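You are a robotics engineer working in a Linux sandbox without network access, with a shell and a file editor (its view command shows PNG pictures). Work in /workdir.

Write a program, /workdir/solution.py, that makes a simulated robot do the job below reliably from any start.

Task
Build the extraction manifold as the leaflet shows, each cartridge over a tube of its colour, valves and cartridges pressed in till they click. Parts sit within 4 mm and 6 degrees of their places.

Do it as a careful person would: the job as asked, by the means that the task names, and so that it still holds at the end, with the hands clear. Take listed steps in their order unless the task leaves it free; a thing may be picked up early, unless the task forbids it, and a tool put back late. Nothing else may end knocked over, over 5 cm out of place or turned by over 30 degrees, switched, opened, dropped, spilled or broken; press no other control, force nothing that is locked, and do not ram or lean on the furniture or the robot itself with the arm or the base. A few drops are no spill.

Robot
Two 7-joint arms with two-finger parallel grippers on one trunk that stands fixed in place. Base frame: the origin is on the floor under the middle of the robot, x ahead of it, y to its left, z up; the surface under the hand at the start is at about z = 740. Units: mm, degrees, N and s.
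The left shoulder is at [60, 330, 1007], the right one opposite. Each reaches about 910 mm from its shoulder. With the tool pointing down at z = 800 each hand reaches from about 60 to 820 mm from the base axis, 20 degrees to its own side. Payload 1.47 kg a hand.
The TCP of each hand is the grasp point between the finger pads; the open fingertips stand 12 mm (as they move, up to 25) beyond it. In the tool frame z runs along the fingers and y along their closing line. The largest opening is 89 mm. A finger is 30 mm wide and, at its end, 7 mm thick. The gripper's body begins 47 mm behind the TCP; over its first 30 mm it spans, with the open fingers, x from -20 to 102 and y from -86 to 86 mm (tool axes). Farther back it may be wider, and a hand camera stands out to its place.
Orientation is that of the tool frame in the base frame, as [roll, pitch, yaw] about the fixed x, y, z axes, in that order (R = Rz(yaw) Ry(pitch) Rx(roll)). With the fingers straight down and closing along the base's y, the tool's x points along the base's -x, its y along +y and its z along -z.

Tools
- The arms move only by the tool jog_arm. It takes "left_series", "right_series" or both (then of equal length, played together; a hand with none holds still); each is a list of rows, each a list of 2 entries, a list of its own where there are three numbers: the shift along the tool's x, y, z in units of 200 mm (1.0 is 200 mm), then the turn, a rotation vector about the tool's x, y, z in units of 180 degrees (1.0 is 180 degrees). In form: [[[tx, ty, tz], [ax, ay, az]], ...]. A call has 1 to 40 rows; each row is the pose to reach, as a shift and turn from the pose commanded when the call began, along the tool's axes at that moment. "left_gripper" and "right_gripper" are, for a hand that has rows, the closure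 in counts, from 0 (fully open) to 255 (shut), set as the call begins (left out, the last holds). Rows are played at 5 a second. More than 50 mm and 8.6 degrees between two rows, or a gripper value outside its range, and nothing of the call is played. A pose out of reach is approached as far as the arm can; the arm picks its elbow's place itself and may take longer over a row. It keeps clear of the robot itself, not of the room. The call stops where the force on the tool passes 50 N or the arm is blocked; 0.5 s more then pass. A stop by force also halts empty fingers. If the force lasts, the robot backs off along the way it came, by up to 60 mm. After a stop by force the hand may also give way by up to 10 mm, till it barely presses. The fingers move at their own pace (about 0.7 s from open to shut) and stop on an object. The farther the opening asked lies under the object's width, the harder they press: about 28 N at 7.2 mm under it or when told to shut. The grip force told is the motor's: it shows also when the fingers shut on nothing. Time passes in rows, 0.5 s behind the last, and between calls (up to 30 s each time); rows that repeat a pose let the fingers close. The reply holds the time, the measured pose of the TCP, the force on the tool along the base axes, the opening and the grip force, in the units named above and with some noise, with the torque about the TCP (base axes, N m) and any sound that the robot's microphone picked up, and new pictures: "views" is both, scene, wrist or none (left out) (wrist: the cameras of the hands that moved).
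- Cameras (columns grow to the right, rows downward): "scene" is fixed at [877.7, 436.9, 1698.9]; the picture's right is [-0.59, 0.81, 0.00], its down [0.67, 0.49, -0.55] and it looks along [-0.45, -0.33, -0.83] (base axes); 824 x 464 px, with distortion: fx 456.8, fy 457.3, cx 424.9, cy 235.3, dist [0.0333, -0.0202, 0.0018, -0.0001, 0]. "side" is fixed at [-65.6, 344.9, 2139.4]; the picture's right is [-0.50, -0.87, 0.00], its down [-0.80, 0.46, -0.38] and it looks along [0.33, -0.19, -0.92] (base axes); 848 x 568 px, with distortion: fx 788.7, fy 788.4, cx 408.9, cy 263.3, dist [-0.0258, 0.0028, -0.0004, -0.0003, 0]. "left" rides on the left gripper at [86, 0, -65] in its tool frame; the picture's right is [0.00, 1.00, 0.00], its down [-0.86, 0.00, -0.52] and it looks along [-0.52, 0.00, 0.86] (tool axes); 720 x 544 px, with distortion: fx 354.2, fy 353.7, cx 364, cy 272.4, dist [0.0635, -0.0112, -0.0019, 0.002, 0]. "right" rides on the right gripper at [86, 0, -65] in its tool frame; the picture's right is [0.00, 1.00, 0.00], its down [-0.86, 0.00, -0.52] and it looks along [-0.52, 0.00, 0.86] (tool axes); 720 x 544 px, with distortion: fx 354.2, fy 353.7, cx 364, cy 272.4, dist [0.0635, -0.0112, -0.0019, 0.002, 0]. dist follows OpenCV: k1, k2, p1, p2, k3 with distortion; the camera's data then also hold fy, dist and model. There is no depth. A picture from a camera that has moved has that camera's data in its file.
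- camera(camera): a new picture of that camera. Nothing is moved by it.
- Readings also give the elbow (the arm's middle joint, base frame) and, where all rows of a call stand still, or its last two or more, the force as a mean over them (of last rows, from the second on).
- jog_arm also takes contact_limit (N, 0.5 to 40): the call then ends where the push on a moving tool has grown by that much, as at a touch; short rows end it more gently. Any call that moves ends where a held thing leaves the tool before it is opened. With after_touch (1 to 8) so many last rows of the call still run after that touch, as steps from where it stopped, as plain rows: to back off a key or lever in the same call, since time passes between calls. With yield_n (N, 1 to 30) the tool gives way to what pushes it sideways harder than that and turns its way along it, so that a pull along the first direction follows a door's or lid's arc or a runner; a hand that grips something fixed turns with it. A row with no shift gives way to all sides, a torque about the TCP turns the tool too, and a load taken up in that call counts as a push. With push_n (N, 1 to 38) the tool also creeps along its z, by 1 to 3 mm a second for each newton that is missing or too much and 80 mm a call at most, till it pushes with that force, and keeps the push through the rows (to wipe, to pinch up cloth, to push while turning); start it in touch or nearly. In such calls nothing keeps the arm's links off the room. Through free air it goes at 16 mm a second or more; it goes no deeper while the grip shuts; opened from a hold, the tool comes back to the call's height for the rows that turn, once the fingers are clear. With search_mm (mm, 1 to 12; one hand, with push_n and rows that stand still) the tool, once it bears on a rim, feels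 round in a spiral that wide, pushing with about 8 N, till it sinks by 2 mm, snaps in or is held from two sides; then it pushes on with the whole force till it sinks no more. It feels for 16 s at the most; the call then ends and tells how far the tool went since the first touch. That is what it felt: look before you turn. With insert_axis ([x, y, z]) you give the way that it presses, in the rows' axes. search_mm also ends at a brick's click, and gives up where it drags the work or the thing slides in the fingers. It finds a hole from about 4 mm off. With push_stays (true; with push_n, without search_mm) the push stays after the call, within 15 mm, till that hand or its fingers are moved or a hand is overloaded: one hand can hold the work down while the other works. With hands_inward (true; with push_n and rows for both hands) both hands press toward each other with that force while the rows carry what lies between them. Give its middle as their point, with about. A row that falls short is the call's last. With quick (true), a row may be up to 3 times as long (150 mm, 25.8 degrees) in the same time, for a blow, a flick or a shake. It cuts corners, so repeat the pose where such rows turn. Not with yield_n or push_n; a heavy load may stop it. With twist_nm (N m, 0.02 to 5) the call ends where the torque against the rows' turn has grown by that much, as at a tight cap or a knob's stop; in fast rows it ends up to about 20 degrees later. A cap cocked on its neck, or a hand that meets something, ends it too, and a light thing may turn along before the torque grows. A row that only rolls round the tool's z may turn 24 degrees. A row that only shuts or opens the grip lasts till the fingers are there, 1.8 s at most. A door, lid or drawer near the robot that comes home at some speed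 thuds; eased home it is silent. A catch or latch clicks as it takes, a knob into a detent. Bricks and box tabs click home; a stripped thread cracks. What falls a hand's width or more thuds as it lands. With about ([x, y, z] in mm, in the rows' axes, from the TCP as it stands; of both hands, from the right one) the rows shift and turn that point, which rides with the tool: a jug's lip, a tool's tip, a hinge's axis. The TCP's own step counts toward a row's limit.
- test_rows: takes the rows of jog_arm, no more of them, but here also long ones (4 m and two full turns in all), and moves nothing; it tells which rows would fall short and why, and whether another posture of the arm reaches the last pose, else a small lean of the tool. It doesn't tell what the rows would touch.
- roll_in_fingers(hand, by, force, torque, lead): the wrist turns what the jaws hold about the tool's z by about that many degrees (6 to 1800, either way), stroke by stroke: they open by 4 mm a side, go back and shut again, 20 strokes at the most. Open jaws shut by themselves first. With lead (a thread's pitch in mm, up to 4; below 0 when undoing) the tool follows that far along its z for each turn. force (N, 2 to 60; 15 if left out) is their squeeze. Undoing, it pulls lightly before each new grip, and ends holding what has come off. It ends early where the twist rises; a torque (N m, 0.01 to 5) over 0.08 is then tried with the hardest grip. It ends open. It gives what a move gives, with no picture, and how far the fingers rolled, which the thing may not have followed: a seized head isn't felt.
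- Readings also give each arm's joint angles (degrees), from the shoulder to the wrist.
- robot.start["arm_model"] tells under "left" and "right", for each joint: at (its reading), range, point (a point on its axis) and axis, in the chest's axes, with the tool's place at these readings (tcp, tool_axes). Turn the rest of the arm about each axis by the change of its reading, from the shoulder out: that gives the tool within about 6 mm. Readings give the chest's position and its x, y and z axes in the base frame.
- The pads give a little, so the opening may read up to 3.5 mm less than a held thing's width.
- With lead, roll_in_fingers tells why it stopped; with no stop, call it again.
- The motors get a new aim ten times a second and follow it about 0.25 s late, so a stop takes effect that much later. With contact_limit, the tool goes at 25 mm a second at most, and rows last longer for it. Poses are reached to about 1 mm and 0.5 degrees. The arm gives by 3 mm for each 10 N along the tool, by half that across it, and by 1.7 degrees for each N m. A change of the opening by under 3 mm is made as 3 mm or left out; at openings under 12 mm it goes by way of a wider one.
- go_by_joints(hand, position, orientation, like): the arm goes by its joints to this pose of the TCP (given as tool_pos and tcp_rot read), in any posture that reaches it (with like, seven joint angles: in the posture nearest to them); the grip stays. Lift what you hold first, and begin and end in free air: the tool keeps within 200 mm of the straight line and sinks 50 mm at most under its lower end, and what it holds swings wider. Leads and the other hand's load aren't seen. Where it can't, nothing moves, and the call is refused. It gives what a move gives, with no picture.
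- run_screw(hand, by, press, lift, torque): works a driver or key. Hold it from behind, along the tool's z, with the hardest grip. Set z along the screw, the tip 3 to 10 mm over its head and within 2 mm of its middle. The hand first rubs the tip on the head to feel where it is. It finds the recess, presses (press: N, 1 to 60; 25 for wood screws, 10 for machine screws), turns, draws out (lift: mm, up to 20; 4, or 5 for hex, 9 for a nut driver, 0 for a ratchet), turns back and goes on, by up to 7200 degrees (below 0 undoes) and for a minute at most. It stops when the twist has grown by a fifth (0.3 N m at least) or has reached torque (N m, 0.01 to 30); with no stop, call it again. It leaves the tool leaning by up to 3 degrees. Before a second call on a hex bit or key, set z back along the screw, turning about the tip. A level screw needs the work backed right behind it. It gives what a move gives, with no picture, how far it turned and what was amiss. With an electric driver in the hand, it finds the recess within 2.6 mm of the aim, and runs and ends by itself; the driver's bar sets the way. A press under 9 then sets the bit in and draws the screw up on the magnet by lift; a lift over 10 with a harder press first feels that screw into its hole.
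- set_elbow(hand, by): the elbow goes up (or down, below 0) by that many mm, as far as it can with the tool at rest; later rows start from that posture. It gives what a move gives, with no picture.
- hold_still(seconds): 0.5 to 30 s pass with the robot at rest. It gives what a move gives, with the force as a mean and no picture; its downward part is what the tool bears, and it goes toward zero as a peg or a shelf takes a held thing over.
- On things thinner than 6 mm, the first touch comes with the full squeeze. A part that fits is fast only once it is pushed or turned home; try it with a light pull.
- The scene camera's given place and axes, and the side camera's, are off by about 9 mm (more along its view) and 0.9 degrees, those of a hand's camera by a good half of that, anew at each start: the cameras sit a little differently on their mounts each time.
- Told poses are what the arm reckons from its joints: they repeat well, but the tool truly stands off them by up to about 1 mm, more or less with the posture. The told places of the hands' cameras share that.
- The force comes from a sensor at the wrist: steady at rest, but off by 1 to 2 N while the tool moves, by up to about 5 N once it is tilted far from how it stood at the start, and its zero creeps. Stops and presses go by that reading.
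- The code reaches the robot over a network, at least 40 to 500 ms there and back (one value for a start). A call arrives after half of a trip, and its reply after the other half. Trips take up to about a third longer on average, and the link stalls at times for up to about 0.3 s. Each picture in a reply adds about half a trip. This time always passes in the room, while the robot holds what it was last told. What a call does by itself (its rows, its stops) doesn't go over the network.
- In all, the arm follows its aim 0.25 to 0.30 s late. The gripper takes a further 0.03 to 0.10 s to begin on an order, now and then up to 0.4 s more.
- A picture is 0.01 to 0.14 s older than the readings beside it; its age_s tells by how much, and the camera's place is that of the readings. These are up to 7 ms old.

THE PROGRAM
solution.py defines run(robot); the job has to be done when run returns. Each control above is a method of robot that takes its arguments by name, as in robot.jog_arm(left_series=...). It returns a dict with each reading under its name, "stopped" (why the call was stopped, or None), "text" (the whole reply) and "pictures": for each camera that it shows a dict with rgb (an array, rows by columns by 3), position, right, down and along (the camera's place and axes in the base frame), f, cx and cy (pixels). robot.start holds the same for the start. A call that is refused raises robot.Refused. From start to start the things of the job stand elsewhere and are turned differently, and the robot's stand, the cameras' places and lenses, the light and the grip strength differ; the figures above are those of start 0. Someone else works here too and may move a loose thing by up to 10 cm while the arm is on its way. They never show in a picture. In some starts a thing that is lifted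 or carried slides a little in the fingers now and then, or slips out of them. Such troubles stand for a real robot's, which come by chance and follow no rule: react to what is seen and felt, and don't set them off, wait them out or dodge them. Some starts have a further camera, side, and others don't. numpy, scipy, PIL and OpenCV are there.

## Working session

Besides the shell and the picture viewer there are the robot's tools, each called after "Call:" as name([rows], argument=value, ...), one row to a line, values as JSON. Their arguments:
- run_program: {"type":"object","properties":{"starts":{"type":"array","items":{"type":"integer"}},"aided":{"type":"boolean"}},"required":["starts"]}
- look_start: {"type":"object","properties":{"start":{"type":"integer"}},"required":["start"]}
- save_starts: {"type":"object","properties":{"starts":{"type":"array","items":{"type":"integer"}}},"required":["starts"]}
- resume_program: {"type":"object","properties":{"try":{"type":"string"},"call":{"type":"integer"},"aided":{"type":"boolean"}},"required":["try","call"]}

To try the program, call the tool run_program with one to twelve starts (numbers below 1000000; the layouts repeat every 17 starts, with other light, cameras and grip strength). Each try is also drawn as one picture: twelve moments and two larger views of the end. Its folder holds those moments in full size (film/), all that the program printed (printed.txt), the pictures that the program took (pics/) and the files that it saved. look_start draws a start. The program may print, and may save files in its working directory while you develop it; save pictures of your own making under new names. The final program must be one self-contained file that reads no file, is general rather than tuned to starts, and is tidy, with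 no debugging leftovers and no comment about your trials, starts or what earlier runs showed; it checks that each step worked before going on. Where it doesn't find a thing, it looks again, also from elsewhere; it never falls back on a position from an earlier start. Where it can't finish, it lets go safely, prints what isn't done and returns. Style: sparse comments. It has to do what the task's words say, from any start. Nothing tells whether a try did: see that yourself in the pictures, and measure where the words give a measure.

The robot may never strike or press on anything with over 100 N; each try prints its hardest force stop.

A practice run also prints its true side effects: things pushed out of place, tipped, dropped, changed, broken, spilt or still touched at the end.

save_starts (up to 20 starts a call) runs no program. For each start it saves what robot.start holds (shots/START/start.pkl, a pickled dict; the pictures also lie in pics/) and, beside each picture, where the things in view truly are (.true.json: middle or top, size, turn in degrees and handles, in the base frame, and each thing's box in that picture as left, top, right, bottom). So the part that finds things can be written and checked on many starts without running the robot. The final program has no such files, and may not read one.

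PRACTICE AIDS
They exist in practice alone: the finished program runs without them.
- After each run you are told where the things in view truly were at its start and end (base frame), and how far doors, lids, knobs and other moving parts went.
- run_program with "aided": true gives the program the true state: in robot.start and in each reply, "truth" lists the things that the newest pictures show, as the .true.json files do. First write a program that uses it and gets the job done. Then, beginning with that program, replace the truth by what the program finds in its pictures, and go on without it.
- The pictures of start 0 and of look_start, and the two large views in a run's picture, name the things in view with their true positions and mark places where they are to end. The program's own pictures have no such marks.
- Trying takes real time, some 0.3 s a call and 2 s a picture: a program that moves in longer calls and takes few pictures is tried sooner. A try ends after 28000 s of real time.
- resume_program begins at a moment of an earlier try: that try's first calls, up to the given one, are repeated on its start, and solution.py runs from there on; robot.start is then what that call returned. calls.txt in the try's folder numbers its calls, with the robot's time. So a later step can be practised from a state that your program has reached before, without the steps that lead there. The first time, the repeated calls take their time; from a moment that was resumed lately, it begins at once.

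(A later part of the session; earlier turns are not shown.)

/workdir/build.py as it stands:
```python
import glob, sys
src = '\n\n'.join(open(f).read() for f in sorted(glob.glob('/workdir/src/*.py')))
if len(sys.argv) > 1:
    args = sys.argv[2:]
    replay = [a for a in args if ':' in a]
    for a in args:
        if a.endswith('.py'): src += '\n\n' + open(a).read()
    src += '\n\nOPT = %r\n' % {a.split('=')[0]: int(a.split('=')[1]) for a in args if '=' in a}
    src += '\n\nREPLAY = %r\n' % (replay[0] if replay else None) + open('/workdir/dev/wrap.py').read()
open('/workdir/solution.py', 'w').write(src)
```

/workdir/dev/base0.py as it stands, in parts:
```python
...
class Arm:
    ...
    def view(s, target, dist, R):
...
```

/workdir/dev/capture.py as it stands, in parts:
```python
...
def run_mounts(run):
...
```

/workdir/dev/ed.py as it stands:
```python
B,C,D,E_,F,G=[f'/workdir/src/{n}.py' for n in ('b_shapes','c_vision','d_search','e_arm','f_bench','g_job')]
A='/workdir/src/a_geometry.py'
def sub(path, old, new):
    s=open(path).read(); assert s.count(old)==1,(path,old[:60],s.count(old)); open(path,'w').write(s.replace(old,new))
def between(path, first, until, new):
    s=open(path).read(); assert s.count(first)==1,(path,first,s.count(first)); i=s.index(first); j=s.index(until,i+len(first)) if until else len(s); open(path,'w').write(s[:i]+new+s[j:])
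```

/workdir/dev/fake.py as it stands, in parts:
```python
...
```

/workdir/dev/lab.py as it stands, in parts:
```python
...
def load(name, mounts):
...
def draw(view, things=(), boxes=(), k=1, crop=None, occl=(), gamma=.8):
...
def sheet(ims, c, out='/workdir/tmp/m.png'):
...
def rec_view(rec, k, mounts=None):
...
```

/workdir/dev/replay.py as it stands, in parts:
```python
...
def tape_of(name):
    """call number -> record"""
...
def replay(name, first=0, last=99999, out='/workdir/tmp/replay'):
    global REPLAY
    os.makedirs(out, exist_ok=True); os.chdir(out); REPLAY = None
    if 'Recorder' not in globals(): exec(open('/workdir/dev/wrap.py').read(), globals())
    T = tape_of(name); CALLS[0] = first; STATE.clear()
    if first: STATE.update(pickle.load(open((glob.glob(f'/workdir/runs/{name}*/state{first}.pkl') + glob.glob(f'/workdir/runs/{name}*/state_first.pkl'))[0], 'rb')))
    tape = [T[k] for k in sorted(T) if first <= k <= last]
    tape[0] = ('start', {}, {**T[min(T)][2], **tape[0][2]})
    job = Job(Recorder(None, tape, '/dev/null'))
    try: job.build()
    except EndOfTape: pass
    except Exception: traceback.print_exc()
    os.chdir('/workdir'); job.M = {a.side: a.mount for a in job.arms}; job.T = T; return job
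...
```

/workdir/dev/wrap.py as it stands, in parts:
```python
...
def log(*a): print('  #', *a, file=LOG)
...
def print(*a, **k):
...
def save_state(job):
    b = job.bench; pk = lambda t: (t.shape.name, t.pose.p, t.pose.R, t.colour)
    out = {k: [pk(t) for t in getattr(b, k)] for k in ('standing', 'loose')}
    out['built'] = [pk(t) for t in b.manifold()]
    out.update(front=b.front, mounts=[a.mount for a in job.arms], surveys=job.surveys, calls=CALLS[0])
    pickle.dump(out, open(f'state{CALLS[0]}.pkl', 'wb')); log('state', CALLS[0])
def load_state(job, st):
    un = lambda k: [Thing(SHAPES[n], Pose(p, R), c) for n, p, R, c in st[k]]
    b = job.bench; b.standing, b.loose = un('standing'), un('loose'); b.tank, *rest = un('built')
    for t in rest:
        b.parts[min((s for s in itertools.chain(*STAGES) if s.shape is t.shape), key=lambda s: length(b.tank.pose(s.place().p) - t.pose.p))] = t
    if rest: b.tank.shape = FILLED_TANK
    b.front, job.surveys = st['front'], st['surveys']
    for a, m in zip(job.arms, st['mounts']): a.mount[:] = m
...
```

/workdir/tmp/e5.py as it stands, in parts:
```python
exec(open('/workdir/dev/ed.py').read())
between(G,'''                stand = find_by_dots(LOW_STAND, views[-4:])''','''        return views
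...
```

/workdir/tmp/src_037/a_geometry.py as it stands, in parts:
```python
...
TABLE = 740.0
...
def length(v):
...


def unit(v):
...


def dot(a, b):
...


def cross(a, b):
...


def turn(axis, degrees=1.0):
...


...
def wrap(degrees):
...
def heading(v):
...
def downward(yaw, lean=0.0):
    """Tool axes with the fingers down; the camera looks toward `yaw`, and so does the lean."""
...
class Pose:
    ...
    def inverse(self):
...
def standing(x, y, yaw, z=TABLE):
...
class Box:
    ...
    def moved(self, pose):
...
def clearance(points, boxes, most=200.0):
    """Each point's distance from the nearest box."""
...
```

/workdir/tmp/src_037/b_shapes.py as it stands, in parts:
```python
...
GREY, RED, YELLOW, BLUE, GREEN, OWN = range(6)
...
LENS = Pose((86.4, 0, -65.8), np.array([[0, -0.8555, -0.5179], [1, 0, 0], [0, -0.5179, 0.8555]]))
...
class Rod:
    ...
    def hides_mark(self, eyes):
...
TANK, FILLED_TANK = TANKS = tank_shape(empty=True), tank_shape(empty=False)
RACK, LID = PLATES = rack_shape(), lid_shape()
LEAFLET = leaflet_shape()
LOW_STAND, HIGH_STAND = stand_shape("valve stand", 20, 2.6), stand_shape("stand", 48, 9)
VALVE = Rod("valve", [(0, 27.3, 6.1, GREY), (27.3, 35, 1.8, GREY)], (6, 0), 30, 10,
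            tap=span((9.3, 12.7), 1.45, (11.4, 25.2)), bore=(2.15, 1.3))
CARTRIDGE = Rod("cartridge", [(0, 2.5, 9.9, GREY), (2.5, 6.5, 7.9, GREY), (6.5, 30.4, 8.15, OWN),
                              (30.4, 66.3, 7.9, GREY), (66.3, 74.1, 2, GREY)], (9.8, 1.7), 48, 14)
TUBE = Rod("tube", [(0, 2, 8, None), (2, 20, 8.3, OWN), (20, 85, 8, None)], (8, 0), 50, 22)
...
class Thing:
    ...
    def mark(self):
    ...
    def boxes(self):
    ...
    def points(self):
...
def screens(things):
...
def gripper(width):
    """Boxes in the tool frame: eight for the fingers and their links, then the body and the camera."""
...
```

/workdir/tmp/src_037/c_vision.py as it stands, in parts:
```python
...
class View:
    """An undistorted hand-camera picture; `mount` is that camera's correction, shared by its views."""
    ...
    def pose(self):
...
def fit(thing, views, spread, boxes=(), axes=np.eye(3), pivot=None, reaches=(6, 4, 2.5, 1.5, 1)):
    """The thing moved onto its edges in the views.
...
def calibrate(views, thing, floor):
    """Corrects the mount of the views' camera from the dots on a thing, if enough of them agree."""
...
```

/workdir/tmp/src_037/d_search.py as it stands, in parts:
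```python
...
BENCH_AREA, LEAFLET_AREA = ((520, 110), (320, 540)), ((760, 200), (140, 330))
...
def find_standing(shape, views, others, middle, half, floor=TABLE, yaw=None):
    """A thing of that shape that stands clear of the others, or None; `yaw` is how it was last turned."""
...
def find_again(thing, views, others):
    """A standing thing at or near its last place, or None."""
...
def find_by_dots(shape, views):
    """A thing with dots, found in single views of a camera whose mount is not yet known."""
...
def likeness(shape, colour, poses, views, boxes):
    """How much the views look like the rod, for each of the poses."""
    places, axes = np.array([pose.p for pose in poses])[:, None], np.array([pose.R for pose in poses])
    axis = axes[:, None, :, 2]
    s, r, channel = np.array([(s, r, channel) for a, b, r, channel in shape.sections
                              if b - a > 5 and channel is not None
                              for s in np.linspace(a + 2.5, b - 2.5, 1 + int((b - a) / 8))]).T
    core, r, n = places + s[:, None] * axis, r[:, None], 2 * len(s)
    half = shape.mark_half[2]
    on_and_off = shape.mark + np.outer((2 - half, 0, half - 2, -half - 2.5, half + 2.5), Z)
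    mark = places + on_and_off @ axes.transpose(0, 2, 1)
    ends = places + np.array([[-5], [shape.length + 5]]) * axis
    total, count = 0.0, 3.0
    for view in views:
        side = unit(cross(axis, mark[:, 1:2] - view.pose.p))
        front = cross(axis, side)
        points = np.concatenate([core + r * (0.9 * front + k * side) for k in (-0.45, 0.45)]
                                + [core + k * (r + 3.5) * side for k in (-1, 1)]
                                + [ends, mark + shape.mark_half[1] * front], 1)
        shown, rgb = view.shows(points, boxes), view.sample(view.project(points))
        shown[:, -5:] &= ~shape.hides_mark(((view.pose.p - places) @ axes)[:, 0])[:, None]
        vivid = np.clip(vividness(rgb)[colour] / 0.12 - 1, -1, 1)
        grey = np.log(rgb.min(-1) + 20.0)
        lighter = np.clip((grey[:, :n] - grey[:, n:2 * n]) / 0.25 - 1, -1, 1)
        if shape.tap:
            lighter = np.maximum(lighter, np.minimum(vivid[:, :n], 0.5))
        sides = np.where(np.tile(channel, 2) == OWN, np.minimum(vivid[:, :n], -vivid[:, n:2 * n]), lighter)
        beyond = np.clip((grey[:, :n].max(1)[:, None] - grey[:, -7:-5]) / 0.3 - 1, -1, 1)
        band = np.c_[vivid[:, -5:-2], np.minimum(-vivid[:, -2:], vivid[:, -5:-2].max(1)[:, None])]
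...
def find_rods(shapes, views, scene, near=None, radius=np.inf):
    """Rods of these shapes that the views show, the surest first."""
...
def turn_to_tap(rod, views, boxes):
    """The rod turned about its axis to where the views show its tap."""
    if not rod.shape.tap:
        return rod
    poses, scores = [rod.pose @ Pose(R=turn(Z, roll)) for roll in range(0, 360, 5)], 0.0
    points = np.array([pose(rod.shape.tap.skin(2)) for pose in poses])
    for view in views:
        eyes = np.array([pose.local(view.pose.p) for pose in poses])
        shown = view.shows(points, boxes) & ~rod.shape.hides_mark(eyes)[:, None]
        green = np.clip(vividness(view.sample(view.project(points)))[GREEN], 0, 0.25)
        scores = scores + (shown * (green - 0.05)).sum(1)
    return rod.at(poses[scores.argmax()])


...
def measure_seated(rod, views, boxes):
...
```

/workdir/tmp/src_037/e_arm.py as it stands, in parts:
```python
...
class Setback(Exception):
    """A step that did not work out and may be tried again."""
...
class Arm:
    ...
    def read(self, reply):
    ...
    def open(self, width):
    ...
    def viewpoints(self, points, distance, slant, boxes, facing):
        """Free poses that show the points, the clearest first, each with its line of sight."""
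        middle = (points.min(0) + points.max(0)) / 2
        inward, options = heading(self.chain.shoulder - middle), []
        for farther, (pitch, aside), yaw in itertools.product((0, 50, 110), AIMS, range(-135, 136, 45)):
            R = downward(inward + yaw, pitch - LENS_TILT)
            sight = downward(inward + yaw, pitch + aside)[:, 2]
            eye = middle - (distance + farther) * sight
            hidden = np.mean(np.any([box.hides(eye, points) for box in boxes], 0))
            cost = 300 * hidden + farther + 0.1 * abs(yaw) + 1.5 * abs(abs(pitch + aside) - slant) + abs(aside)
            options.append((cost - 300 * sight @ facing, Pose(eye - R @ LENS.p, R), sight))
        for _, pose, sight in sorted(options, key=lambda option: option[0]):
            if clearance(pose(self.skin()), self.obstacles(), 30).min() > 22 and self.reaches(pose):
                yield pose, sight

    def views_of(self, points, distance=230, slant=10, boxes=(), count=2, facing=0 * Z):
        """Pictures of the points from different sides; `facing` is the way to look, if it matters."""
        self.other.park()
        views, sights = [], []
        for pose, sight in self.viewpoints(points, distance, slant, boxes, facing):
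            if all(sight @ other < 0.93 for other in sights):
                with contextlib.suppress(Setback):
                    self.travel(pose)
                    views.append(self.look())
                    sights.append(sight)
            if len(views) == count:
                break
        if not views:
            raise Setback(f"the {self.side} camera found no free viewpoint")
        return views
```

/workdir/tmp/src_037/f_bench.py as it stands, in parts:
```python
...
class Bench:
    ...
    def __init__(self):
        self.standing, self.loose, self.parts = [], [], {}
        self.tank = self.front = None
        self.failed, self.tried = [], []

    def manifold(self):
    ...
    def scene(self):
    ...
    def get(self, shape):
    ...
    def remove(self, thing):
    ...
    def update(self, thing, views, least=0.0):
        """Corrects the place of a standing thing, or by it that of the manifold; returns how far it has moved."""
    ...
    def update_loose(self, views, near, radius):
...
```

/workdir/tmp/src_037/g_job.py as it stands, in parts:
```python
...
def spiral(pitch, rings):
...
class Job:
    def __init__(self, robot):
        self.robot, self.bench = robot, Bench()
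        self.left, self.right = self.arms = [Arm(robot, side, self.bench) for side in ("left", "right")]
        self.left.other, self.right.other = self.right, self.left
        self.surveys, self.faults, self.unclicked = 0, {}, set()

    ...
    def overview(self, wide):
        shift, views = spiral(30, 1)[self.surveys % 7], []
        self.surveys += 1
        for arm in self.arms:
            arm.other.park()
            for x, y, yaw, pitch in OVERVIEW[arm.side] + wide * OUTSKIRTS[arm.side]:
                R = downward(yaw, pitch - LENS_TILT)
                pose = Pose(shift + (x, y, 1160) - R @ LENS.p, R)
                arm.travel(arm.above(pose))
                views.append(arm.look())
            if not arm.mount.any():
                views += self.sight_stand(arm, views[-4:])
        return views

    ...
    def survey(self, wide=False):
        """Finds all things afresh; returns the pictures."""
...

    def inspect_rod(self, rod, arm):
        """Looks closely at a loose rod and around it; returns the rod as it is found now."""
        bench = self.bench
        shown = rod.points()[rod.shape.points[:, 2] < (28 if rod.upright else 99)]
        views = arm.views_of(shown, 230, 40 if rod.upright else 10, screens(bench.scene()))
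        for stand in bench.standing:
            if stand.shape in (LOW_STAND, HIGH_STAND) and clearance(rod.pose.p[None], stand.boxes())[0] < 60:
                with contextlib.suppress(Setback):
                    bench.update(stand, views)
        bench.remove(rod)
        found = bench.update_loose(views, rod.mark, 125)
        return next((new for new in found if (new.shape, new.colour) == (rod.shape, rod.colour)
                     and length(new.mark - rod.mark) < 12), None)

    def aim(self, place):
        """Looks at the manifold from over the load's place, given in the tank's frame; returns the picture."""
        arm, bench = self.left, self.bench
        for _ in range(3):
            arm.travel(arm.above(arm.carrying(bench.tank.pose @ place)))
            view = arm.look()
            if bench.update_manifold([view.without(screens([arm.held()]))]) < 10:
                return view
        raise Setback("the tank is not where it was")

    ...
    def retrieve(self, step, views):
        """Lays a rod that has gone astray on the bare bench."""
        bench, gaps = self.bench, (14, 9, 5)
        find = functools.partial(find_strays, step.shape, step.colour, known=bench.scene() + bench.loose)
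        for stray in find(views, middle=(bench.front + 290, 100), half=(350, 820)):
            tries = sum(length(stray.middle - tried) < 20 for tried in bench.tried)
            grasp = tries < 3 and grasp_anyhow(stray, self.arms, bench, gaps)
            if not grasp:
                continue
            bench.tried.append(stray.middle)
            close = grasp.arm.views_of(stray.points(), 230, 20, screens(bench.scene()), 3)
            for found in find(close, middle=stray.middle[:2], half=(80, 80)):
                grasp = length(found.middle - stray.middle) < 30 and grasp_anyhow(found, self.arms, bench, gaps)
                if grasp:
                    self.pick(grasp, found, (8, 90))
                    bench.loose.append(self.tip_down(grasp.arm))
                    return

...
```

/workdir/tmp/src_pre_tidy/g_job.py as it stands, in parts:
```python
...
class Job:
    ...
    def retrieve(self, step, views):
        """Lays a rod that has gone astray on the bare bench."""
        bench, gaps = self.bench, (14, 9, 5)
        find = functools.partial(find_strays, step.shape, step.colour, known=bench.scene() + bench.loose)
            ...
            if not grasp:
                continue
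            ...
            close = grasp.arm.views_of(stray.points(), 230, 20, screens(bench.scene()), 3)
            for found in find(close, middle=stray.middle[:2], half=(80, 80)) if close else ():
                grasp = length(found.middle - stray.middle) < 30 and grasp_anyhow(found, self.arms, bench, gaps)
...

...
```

```bash
cd /workdir && cat runs/037_start114/pics/156_left.json; cat >> dev/capture.py <<'EOF'

def pic_view(run, k, M):
    f = glob.glob(f'/workdir/runs/{run}*/pics/{k:03d}_*.png'); f = [g for g in f if 'left' in g or 'right' in g][0]
    d = json.load(open(f[:-4] + '.json')); side = 'left' if 'left' in f else 'right'
    d['rgb'] = cv2.imread(f)[..., ::-1].copy(); d.setdefault('f', d.get('fx'))
    v = View(d, M[side], []); v.tool = v.told @ LENS.inverse(); v.fingers = [b.moved(v.tool) for b in gripper(89)[:8]]
    v.name, v.side = str(k), side; return v
EOF
cat > tmp/d5.py <<'EOF'
exec(open('/workdir/dev/replay.py').read())
run='037_start114'; M={'left':np.zeros(6),'right':np.zeros(6)}; views=[]
for ks in ((4,7,10,12,15,20,22,25),(29,31,34,37,40,45,47,50,52)):
    V=[pic_view(run,k,M) for k in ks]; s=find_by_dots(LOW_STAND,V[4:]); print(calibrate(V,s,TABLE),V[0].mount); views+=V
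high=[v for v in views if v.pose.p[2]>1100]; stood=[]
for shape in (LOW_STAND, HIGH_STAND, HIGH_STAND, LID, RACK, TANK, LEAFLET):
    t=find_standing(shape,high,stood,*(LEAFLET_AREA if shape is LEAFLET else BENCH_AREA)); print(shape.name,t and (t.pose.p,round(t.pose.yaw,1),round(t.support,2)))
    if t: stood.append(t)
rods=find_rods((VALVE,CARTRIDGE,TUBE),views,stood)
for r in rods: print(r,r.pose.p,r.upright,round(r.support,2))
pickle.dump((M,[(t.shape.name,t.pose.p,t.pose.R) for t in stood]),open('tmp/s114.pkl','wb'))
sheet([draw(pic_view(run,k,M),stood) for k in (156,158,183,185)],2)
EOF
python3 tmp/d5.py
```

```text
{"position": [583.0, -144.3, 1029.2], "right": [-0.6716, -0.7409, 0.0015], "down": [-0.7409, 0.6716, -0.0037], "along": [0.0017, -0.0037, -1.0], "f": 354.2, "cx": 364.0, "cy": 272.4, "fy": 353.7, "dist": [0.0635, -0.0112, -0.0019, 0.002, 0], "model": "radial", "age_s": 0.028}True [-5.37  5.19  1.06  0.08  0.27 -0.11]
True [-1.18  2.12  4.61 -0.05 -0.33  0.23]
valve stand (array([ 435.43, -190.28,  740.36]), np.float64(-90.0), np.float64(0.78))
stand (array([ 545.57, -190.5 ,  738.04]), np.float64(-90.0), np.float64(0.97))
stand (array([ 655.8 , -190.48,  742.35]), np.float64(-90.0), np.float64(0.73))
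lid (array([427.68, 381.64, 740.52]), np.float64(-79.9), np.float64(0.98))
rack (array([595.44, 345.02, 740.68]), np.float64(81.4), np.float64(0.91))
tank (array([566.09, 108.  , 739.94]), np.float64(10.3), np.float64(0.86))
leaflet (array([793.83, 146.6 , 740.97]), np.float64(-87.9), np.float64(0.81))
yellow cartridge [378.24  -0.56 750.22] False 0.92
valve [485.45 -21.3  746.36] False 0.91
valve [ 392.55 -272.39  746.25] False 0.91
blue cartridge [ 592.18 -256.79  750.58] False 0.91
valve [ 490.59 -332.2   746.62] False 0.88
valve [ 376.   -395.46  746.25] False 0.88
valve [434.76  18.85 746.78] False 0.88
valve [ 591.65 -375.48  747.26] False 0.87
yellow cartridge [544.97 -42.31 750.05] False 0.86
blue tube [ 655.21 -170.32  830.4 ] True 0.85
red tube [ 655.57 -130.37  829.79] True 0.83
red tube [ 655.88 -210.39  830.38] True 0.8
yellow tube [ 655.82 -250.51  830.35] True 0.79
yellow tube [655.69 -90.4  829.72] True 0.79
blue tube [ 655.3  -290.58  830.35] True 0.78
red cartridge [ 823.98 -102.02  750.2 ] False 0.75
blue cartridge [715.17   7.42 750.14] False 0.73
red cartridge [ 815.26 -358.24  750.84] False 0.63
```

View /workdir/tmp/m.png

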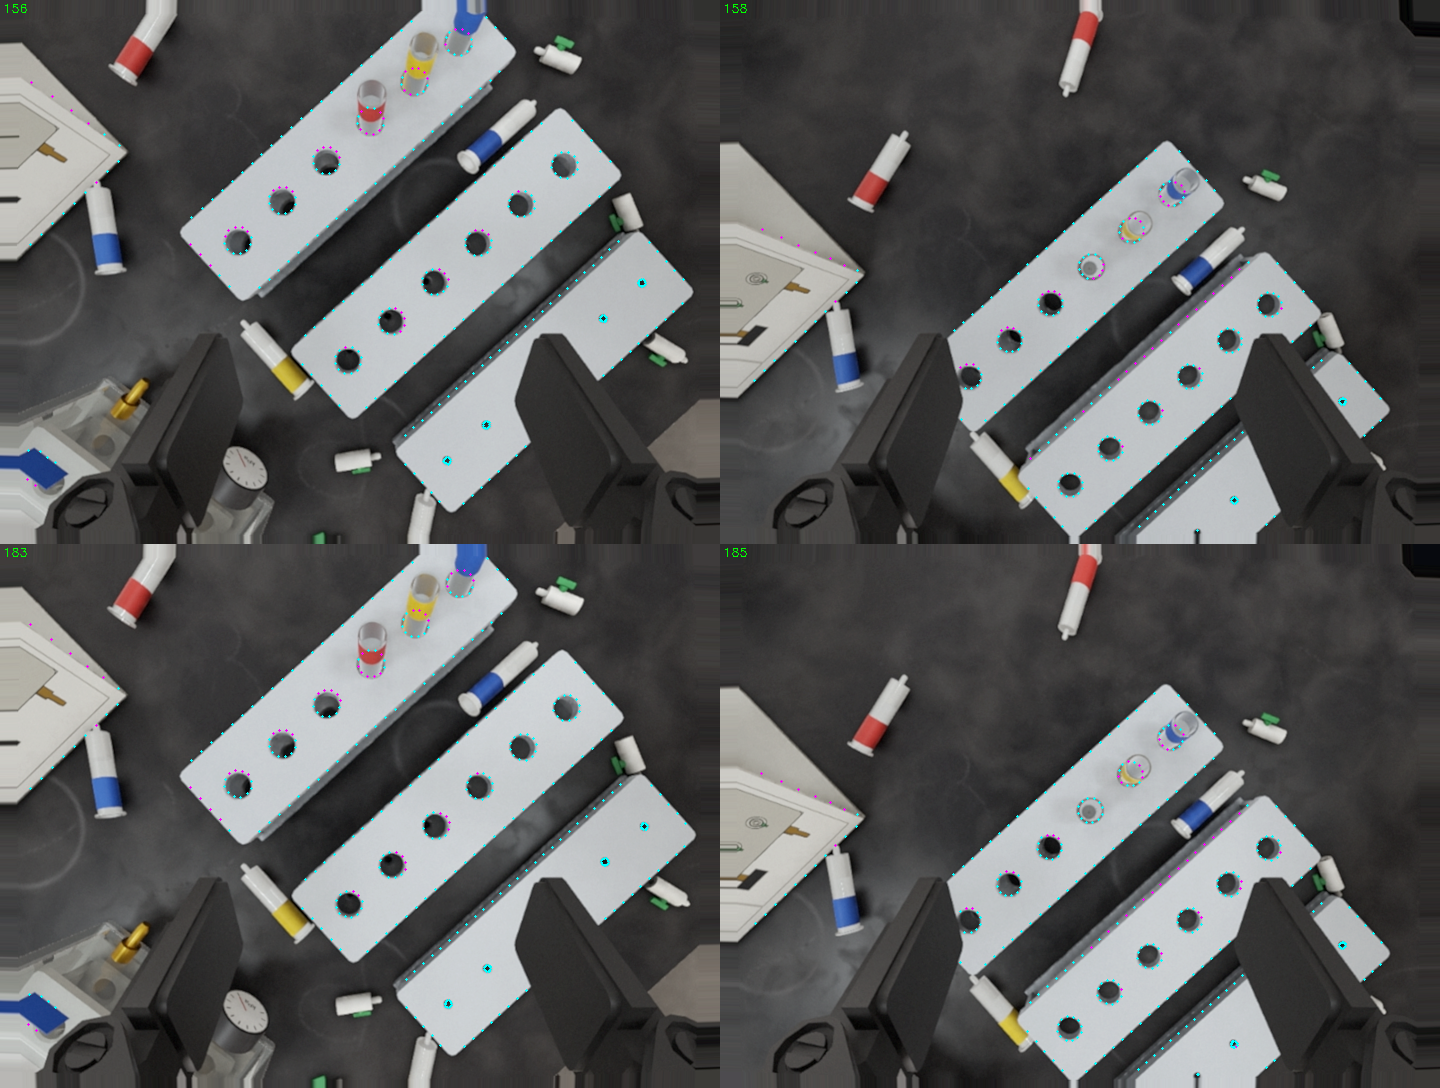

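```bash
cd /workdir && cat > tmp/d6.py <<'EOF'
exec(open('/workdir/dev/replay.py').read())
run='037_start114'; M,st=pickle.load(open('tmp/s114.pkl','rb'))
S={s.name:s for s in (LEAFLET, LOW_STAND, HIGH_STAND, LID, RACK, TANK)}; stood=[Thing(S[n],Pose(p,R)) for n,p,R in st]
for ks,y,c in (((156,158),-210,RED),((183,185),-210,RED),((210,212),-210,RED),((288,290),-210,RED),((309,311),-250,YELLOW),((330,332),-290,BLUE),((356,358),-290,BLUE),((133,135),-170,BLUE)):
    V=[pic_view(run,k,M) for k in ks]; mark=np.array([655.5,y,819])
    found=find_rods((VALVE,CARTRIDGE,TUBE),V,stood,mark,125)
    t=Thing(TUBE,Pose((655.6,y-.3,830),downward(0)),c)
    print(ks,[round(np.degrees(np.arccos(unit(v.pose.p-mark)[2]))) for v in V],[(round(likeness(TUBE,c,[t.pose],[v],screens(stood))[0],2),round(fit(t,[v],(1.5,1.5,3,1.5,1.5,.01),screens(stood)).support,2)) for v in V],[(str(r),r.pose.p.round(1).tolist(),round(r.support,2)) for r in found if length(r.mark-mark)<15])
EOF
python3 tmp/d6.py
```

```text
(156, 158) [26, 2] [(np.float64(0.66), np.float64(0.76)), (np.float64(-0.79), np.float64(0.0))] []
(183, 185) [26, 2] [(np.float64(0.69), np.float64(0.75)), (np.float64(-0.81), 0.0)] []
(210, 212) [26, 2] [(np.float64(0.64), np.float64(0.75)), (np.float64(-0.75), 0.0)] []
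(288, 290) [26, 2] [(np.float64(0.69), np.float64(0.78)), (np.float64(-0.68), 0.0)] [('red tube', [655.7, -210.0, 829.4], np.float64(0.43))]
(309, 311) [26, 2] [(np.float64(0.71), np.float64(0.82)), (np.float64(-0.74), 0.0)] [('yellow tube', [656.1, -249.9, 829.6], np.float64(0.42))]
(330, 332) [26, 2] [(np.float64(0.68), np.float64(0.76)), (np.float64(-0.78), np.float64(0.0))] []
(356, 358) [26, 2] [(np.float64(0.65), np.float64(0.77)), (np.float64(-0.63), 0.0)] []
(133, 135) [26, 2] [(np.float64(0.56), np.float64(0.81)), (np.float64(-0.74), 0.0)] [('blue tube', [655.5, -170.0, 829.1], np.float64(0.4))]
```

```bash
cd /workdir && cat > tmp/e.py <<'EOF'
exec(open('/workdir/dev/ed.py').read())
sub(D,'''        side = unit(cross(axis, mark[:, 1:2] - view.pose.p))
''','''        sight = unit(mark[:, 1:2] - view.pose.p)
        side = unit(cross(axis, sight))
''')
sub(D,'''        shown[:, -5:] &= ~shape.hides_mark(''','''        shown &= np.abs(dot(axis, sight)) < 0.97
        shown[:, -5:] &= ~shape.hides_mark(''')
sub(D,'''    """How much the views look like the rod, for each of the poses."""''','''    """How much the views look like the rod, for each of the poses; a view along the rod does not count."""''')
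sub(E_,'''        inward, options = heading(self.chain.shoulder - middle), []
''','''        inward, options = heading(self.chain.shoulder - middle) + (15, 0, -15)[self.bench.surveys % 3], []
''')
sub(E_,'''        """Free poses that show the points, the clearest first, each with its line of sight."""''',
'''        """Free poses that show the points, each with its line of sight; they differ after each survey."""''')
sub(F,'''        self.failed, self.tried = [], []
''','''        self.surveys, self.failed, self.tried = 0, [], []
''')
sub(G,'''        self.surveys, self.faults, self.unclicked = 0, {}, set()''','''        self.faults, self.unclicked = {}, set()''')
sub(G,'''spiral(30, 1)[self.surveys % 7], []
        self.surveys += 1''','''spiral(30, 1)[self.bench.surveys % 7], []
        self.bench.surveys += 1''')
between(G,'    def inspect_rod(self, rod, arm):','    def aim(self, place):','''    def inspect_rod(self, rod, arm):
        """Looks closely at a loose rod and around it, if need be from elsewhere; returns it as it is found now."""
        bench = self.bench
        shown = rod.points()[rod.shape.points[:, 2] < (28 if rod.upright else 99)]
        bench.remove(rod)
        for looker, count in ((arm, 2), (arm.other, 3)):
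            views = looker.views_of(shown, 230, 40 if rod.upright else 10, screens(bench.scene()), count)
            for stand in bench.standing:
                if stand.shape in (LOW_STAND, HIGH_STAND) and clearance(rod.pose.p[None], stand.boxes())[0] < 60:
                    with contextlib.suppress(Setback):
                        bench.update(stand, views)
            for new in bench.update_loose(views, rod.mark, 125):
                if (new.shape, new.colour) == (rod.shape, rod.colour) and length(new.mark - rod.mark) < 12:
                    return new
        return None

''')
sub(E_,'''        if not views:
            raise Setback(f"the {self.side} camera found no free viewpoint")
        return views''','''        return views''')
sub(G,"half=(80, 80)):","half=(80, 80)) if close else ():")
sub(D,'''    poses, scores = [rod.pose @ Pose(R=turn(Z, roll)) for roll in range(0, 360, 5)], 0.0
''','''    poses = [rod.pose @ Pose(R=turn(Z, roll)) for roll in range(0, 360, 5)]
    scores = np.zeros(len(poses))
''')
sub(D,'scores = scores + (shown * (green - 0.05)).sum(1)','scores += (shown * (green - 0.05)).sum(1)')
sub('/workdir/dev/wrap.py','surveys=job.surveys','surveys=b.surveys'); sub('/workdir/dev/wrap.py','b.front, job.surveys =','b.front, b.surveys =')
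EOF
python3 tmp/e.py && python3 tmp/d6.py; cat tmp/t8.py | head -40; cat > tmp/d7.py <<'EOF'
exec(open('/workdir/dev/replay.py').read())
t=Thing(HIGH_STAND,standing(500,0,90))
print(find_again(t,[],[]), find_rods((VALVE,),[],[t],np.zeros(3),100), measure_seated(Thing(VALVE,Pose(),GREEN),[],[]).support)
EOF
python3 tmp/d7.py
```

```text
(156, 158) [26, 2] [(np.float64(0.66), np.float64(0.76)), (np.float64(0.0), np.float64(0.0))] [('red tube', [655.6, -210.1, 829.2], np.float64(0.77))]
(183, 185) [26, 2] [(np.float64(0.69), np.float64(0.75)), (np.float64(0.0), 0.0)] [('red tube', [655.7, -210.0, 829.3], np.float64(0.76))]
(210, 212) [26, 2] [(np.float64(0.64), np.float64(0.75)), (np.float64(0.0), 0.0)] [('red tube', [655.7, -209.8, 829.2], np.float64(0.75))]
(288, 290) [26, 2] [(np.float64(0.69), np.float64(0.78)), (np.float64(0.0), 0.0)] [('red tube', [655.7, -210.0, 829.4], np.float64(0.77))]
(309, 311) [26, 2] [(np.float64(0.71), np.float64(0.82)), (np.float64(0.0), 0.0)] [('yellow tube', [656.1, -249.9, 829.6], np.float64(0.8))]
(330, 332) [26, 2] [(np.float64(0.68), np.float64(0.76)), (np.float64(0.0), np.float64(0.0))] [('blue tube', [656.0, -289.9, 829.2], np.float64(0.74))]
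(356, 358) [26, 2] [(np.float64(0.65), np.float64(0.77)), (np.float64(0.0), 0.0)] [('blue tube', [656.0, -289.8, 829.1], np.float64(0.74))]
(133, 135) [26, 2] [(np.float64(0.56), np.float64(0.81)), (np.float64(0.0), 0.0)] [('blue tube', [655.5, -170.0, 829.1], np.float64(0.75))]
exec(open('/workdir/dev/lab.py').read()); exec(open('/workdir/dev/fake.py').read())
for i in map(int,sys.argv[1:]):
    b,L,R=fake_world(i); out=[]; nf=0
    job=Job.__new__(Job); job.bench=b; job.left,job.right=job.arms=[L,R]
    downs=[]; job.set_down=lambda g: downs.append(g)
    b.tank.shape=FILLED_TANK
    print(i,'grips',[[round(heading(g.R[:,0])) for g in job.grips(s)][:2] for s in STAGES[3]])
    for step in STAGES[3]+STAGES[4]:
        t0=time.time(); grips=job.grips(step)
        rod,g=next(((r,g) for r in job.choose(step) for g in [job.grasp_for(r,job.arms,grips)] if g),(None,None))
        if g is None: out.append(f'NONE {step}'); continue
        c=rod.middle[:2].round().astype(int); room=g.room(b.boxes(but=rod)); b.remove(rod)
        if not g.final:
            yaw=wrap(heading(-g.pose.R[:,0])-heading(rod.pose.R[:,2])); lean=np.degrees(np.arccos(-g.pose.R[2,2].clip(-1,1)))
            g.arm.grasp=g; g.arm.load=rod.at(g.pose.inverse()@rod.pose); t1=time.time()
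            new=(job.tip_down if rod.upright else job.lay_down)(g.arm); g.arm.load=None
            out.append(f'{rod.shape.name[0]}{c} {g.arm.side[0]} y{yaw:.0f} l{lean:.0f} o{g.opening} r{room:.1f} {t1-t0:.0f}s -> {"NOROOM" if downs[-1] is g else new.middle[:2].round().astype(int)} {time.time()-t1:.0f}s')
        else: nf+=1
        if step in (STAGES[3][0],STAGES[4][0]):
            L.load=Thing(step.shape,grips[0].inverse(),step.colour); t1=time.time()
            out.append(f'tip {job.tip_down(L).middle[:2].round()} {time.time()-t1:.0f}s'); L.load=None
    print(i,nf,' | '.join(out),flush=True)
None [] 0.0
```

```bash
cd /workdir && cat > tmp/d8.py <<'EOF'
exec(open('/workdir/dev/replay.py').read())
import re
for f in sorted(sum((glob.glob(f'/workdir/runs/{a}*/log.txt') for a in sys.argv[1:]),[])):
    run=f.split('/')[-2]; txt=open(f).read()
    if '# survey' not in txt: continue
    head,rest=txt.split('# survey',1); was=rest.split('\n')[0]
    ks=[int(a) for a in re.findall(r'^(\d+) \S*overview\S*look ',head.split('>>>')[-1],re.M)]
    T=tape_of(run); M=run_mounts(run); V=[rec_view(T,k,M) for k in ks]; high=[v for v in V if v.pose.p[2]>1100]; stood=[]
    for shape in (LOW_STAND, HIGH_STAND, HIGH_STAND, LID, RACK, TANK, LEAFLET):
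        t=find_standing(shape,high,stood,*(LEAFLET_AREA if shape is LEAFLET else BENCH_AREA))
        if t: stood.append(t)
    rods=find_rods((VALVE,CARTRIDGE,TUBE),V,stood)
    print(run,len(stood),[(sum(r.shape is s for r in rods),round(float(min(r.support for r in rods if r.shape is s)),2)) for s in (VALVE,CARTRIDGE,TUBE)],'was',[was.count(n+'[') for n in ('valve','cartridge','tube')],flush=True)
    del T
EOF
timeout 570 python3 tmp/d8.py 036
```

```text
036_start63 2 [(6, 0.54), (4, 0.41), (3, 0.43)] was [6, 6, 6]
036_start64 7 [(6, 0.83), (6, 0.7), (6, 0.67)] was [6, 6, 6]
036_start65 7 [(6, 0.82), (6, 0.75), (6, 0.7)] was [6, 6, 6]
036_start66 7 [(6, 0.84), (6, 0.79), (6, 0.69)] was [6, 6, 6]
036_start67 7 [(6, 0.73), (6, 0.59), (6, 0.56)] was [6, 6, 6]
036_start68 7 [(6, 0.82), (6, 0.8), (6, 0.68)] was [6, 6, 6]
036_start69 7 [(6, 0.89), (6, 0.77), (6, 0.68)] was [6, 6, 6]
036_start70 7 [(6, 0.84), (6, 0.78), (6, 0.62)] was [6, 6, 6]
036_start71 7 [(6, 0.84), (6, 0.73), (6, 0.62)] was [6, 6, 6]
036_start73 7 [(6, 0.71), (6, 0.79), (6, 0.69)] was [6, 6, 6]
036_start74 7 [(6, 0.72), (6, 0.77), (6, 0.59)] was [6, 6, 6]
036_start79 7 [(6, 0.81), (6, 0.88), (6, 0.72)] was [6, 6, 6]
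```

```bash
cd /workdir && cp solution.py tmp/solution_037.py && python3 build.py dev && rm -rf tmp/src_038 && cp -r src tmp/src_038
```

```text
(no output)
```

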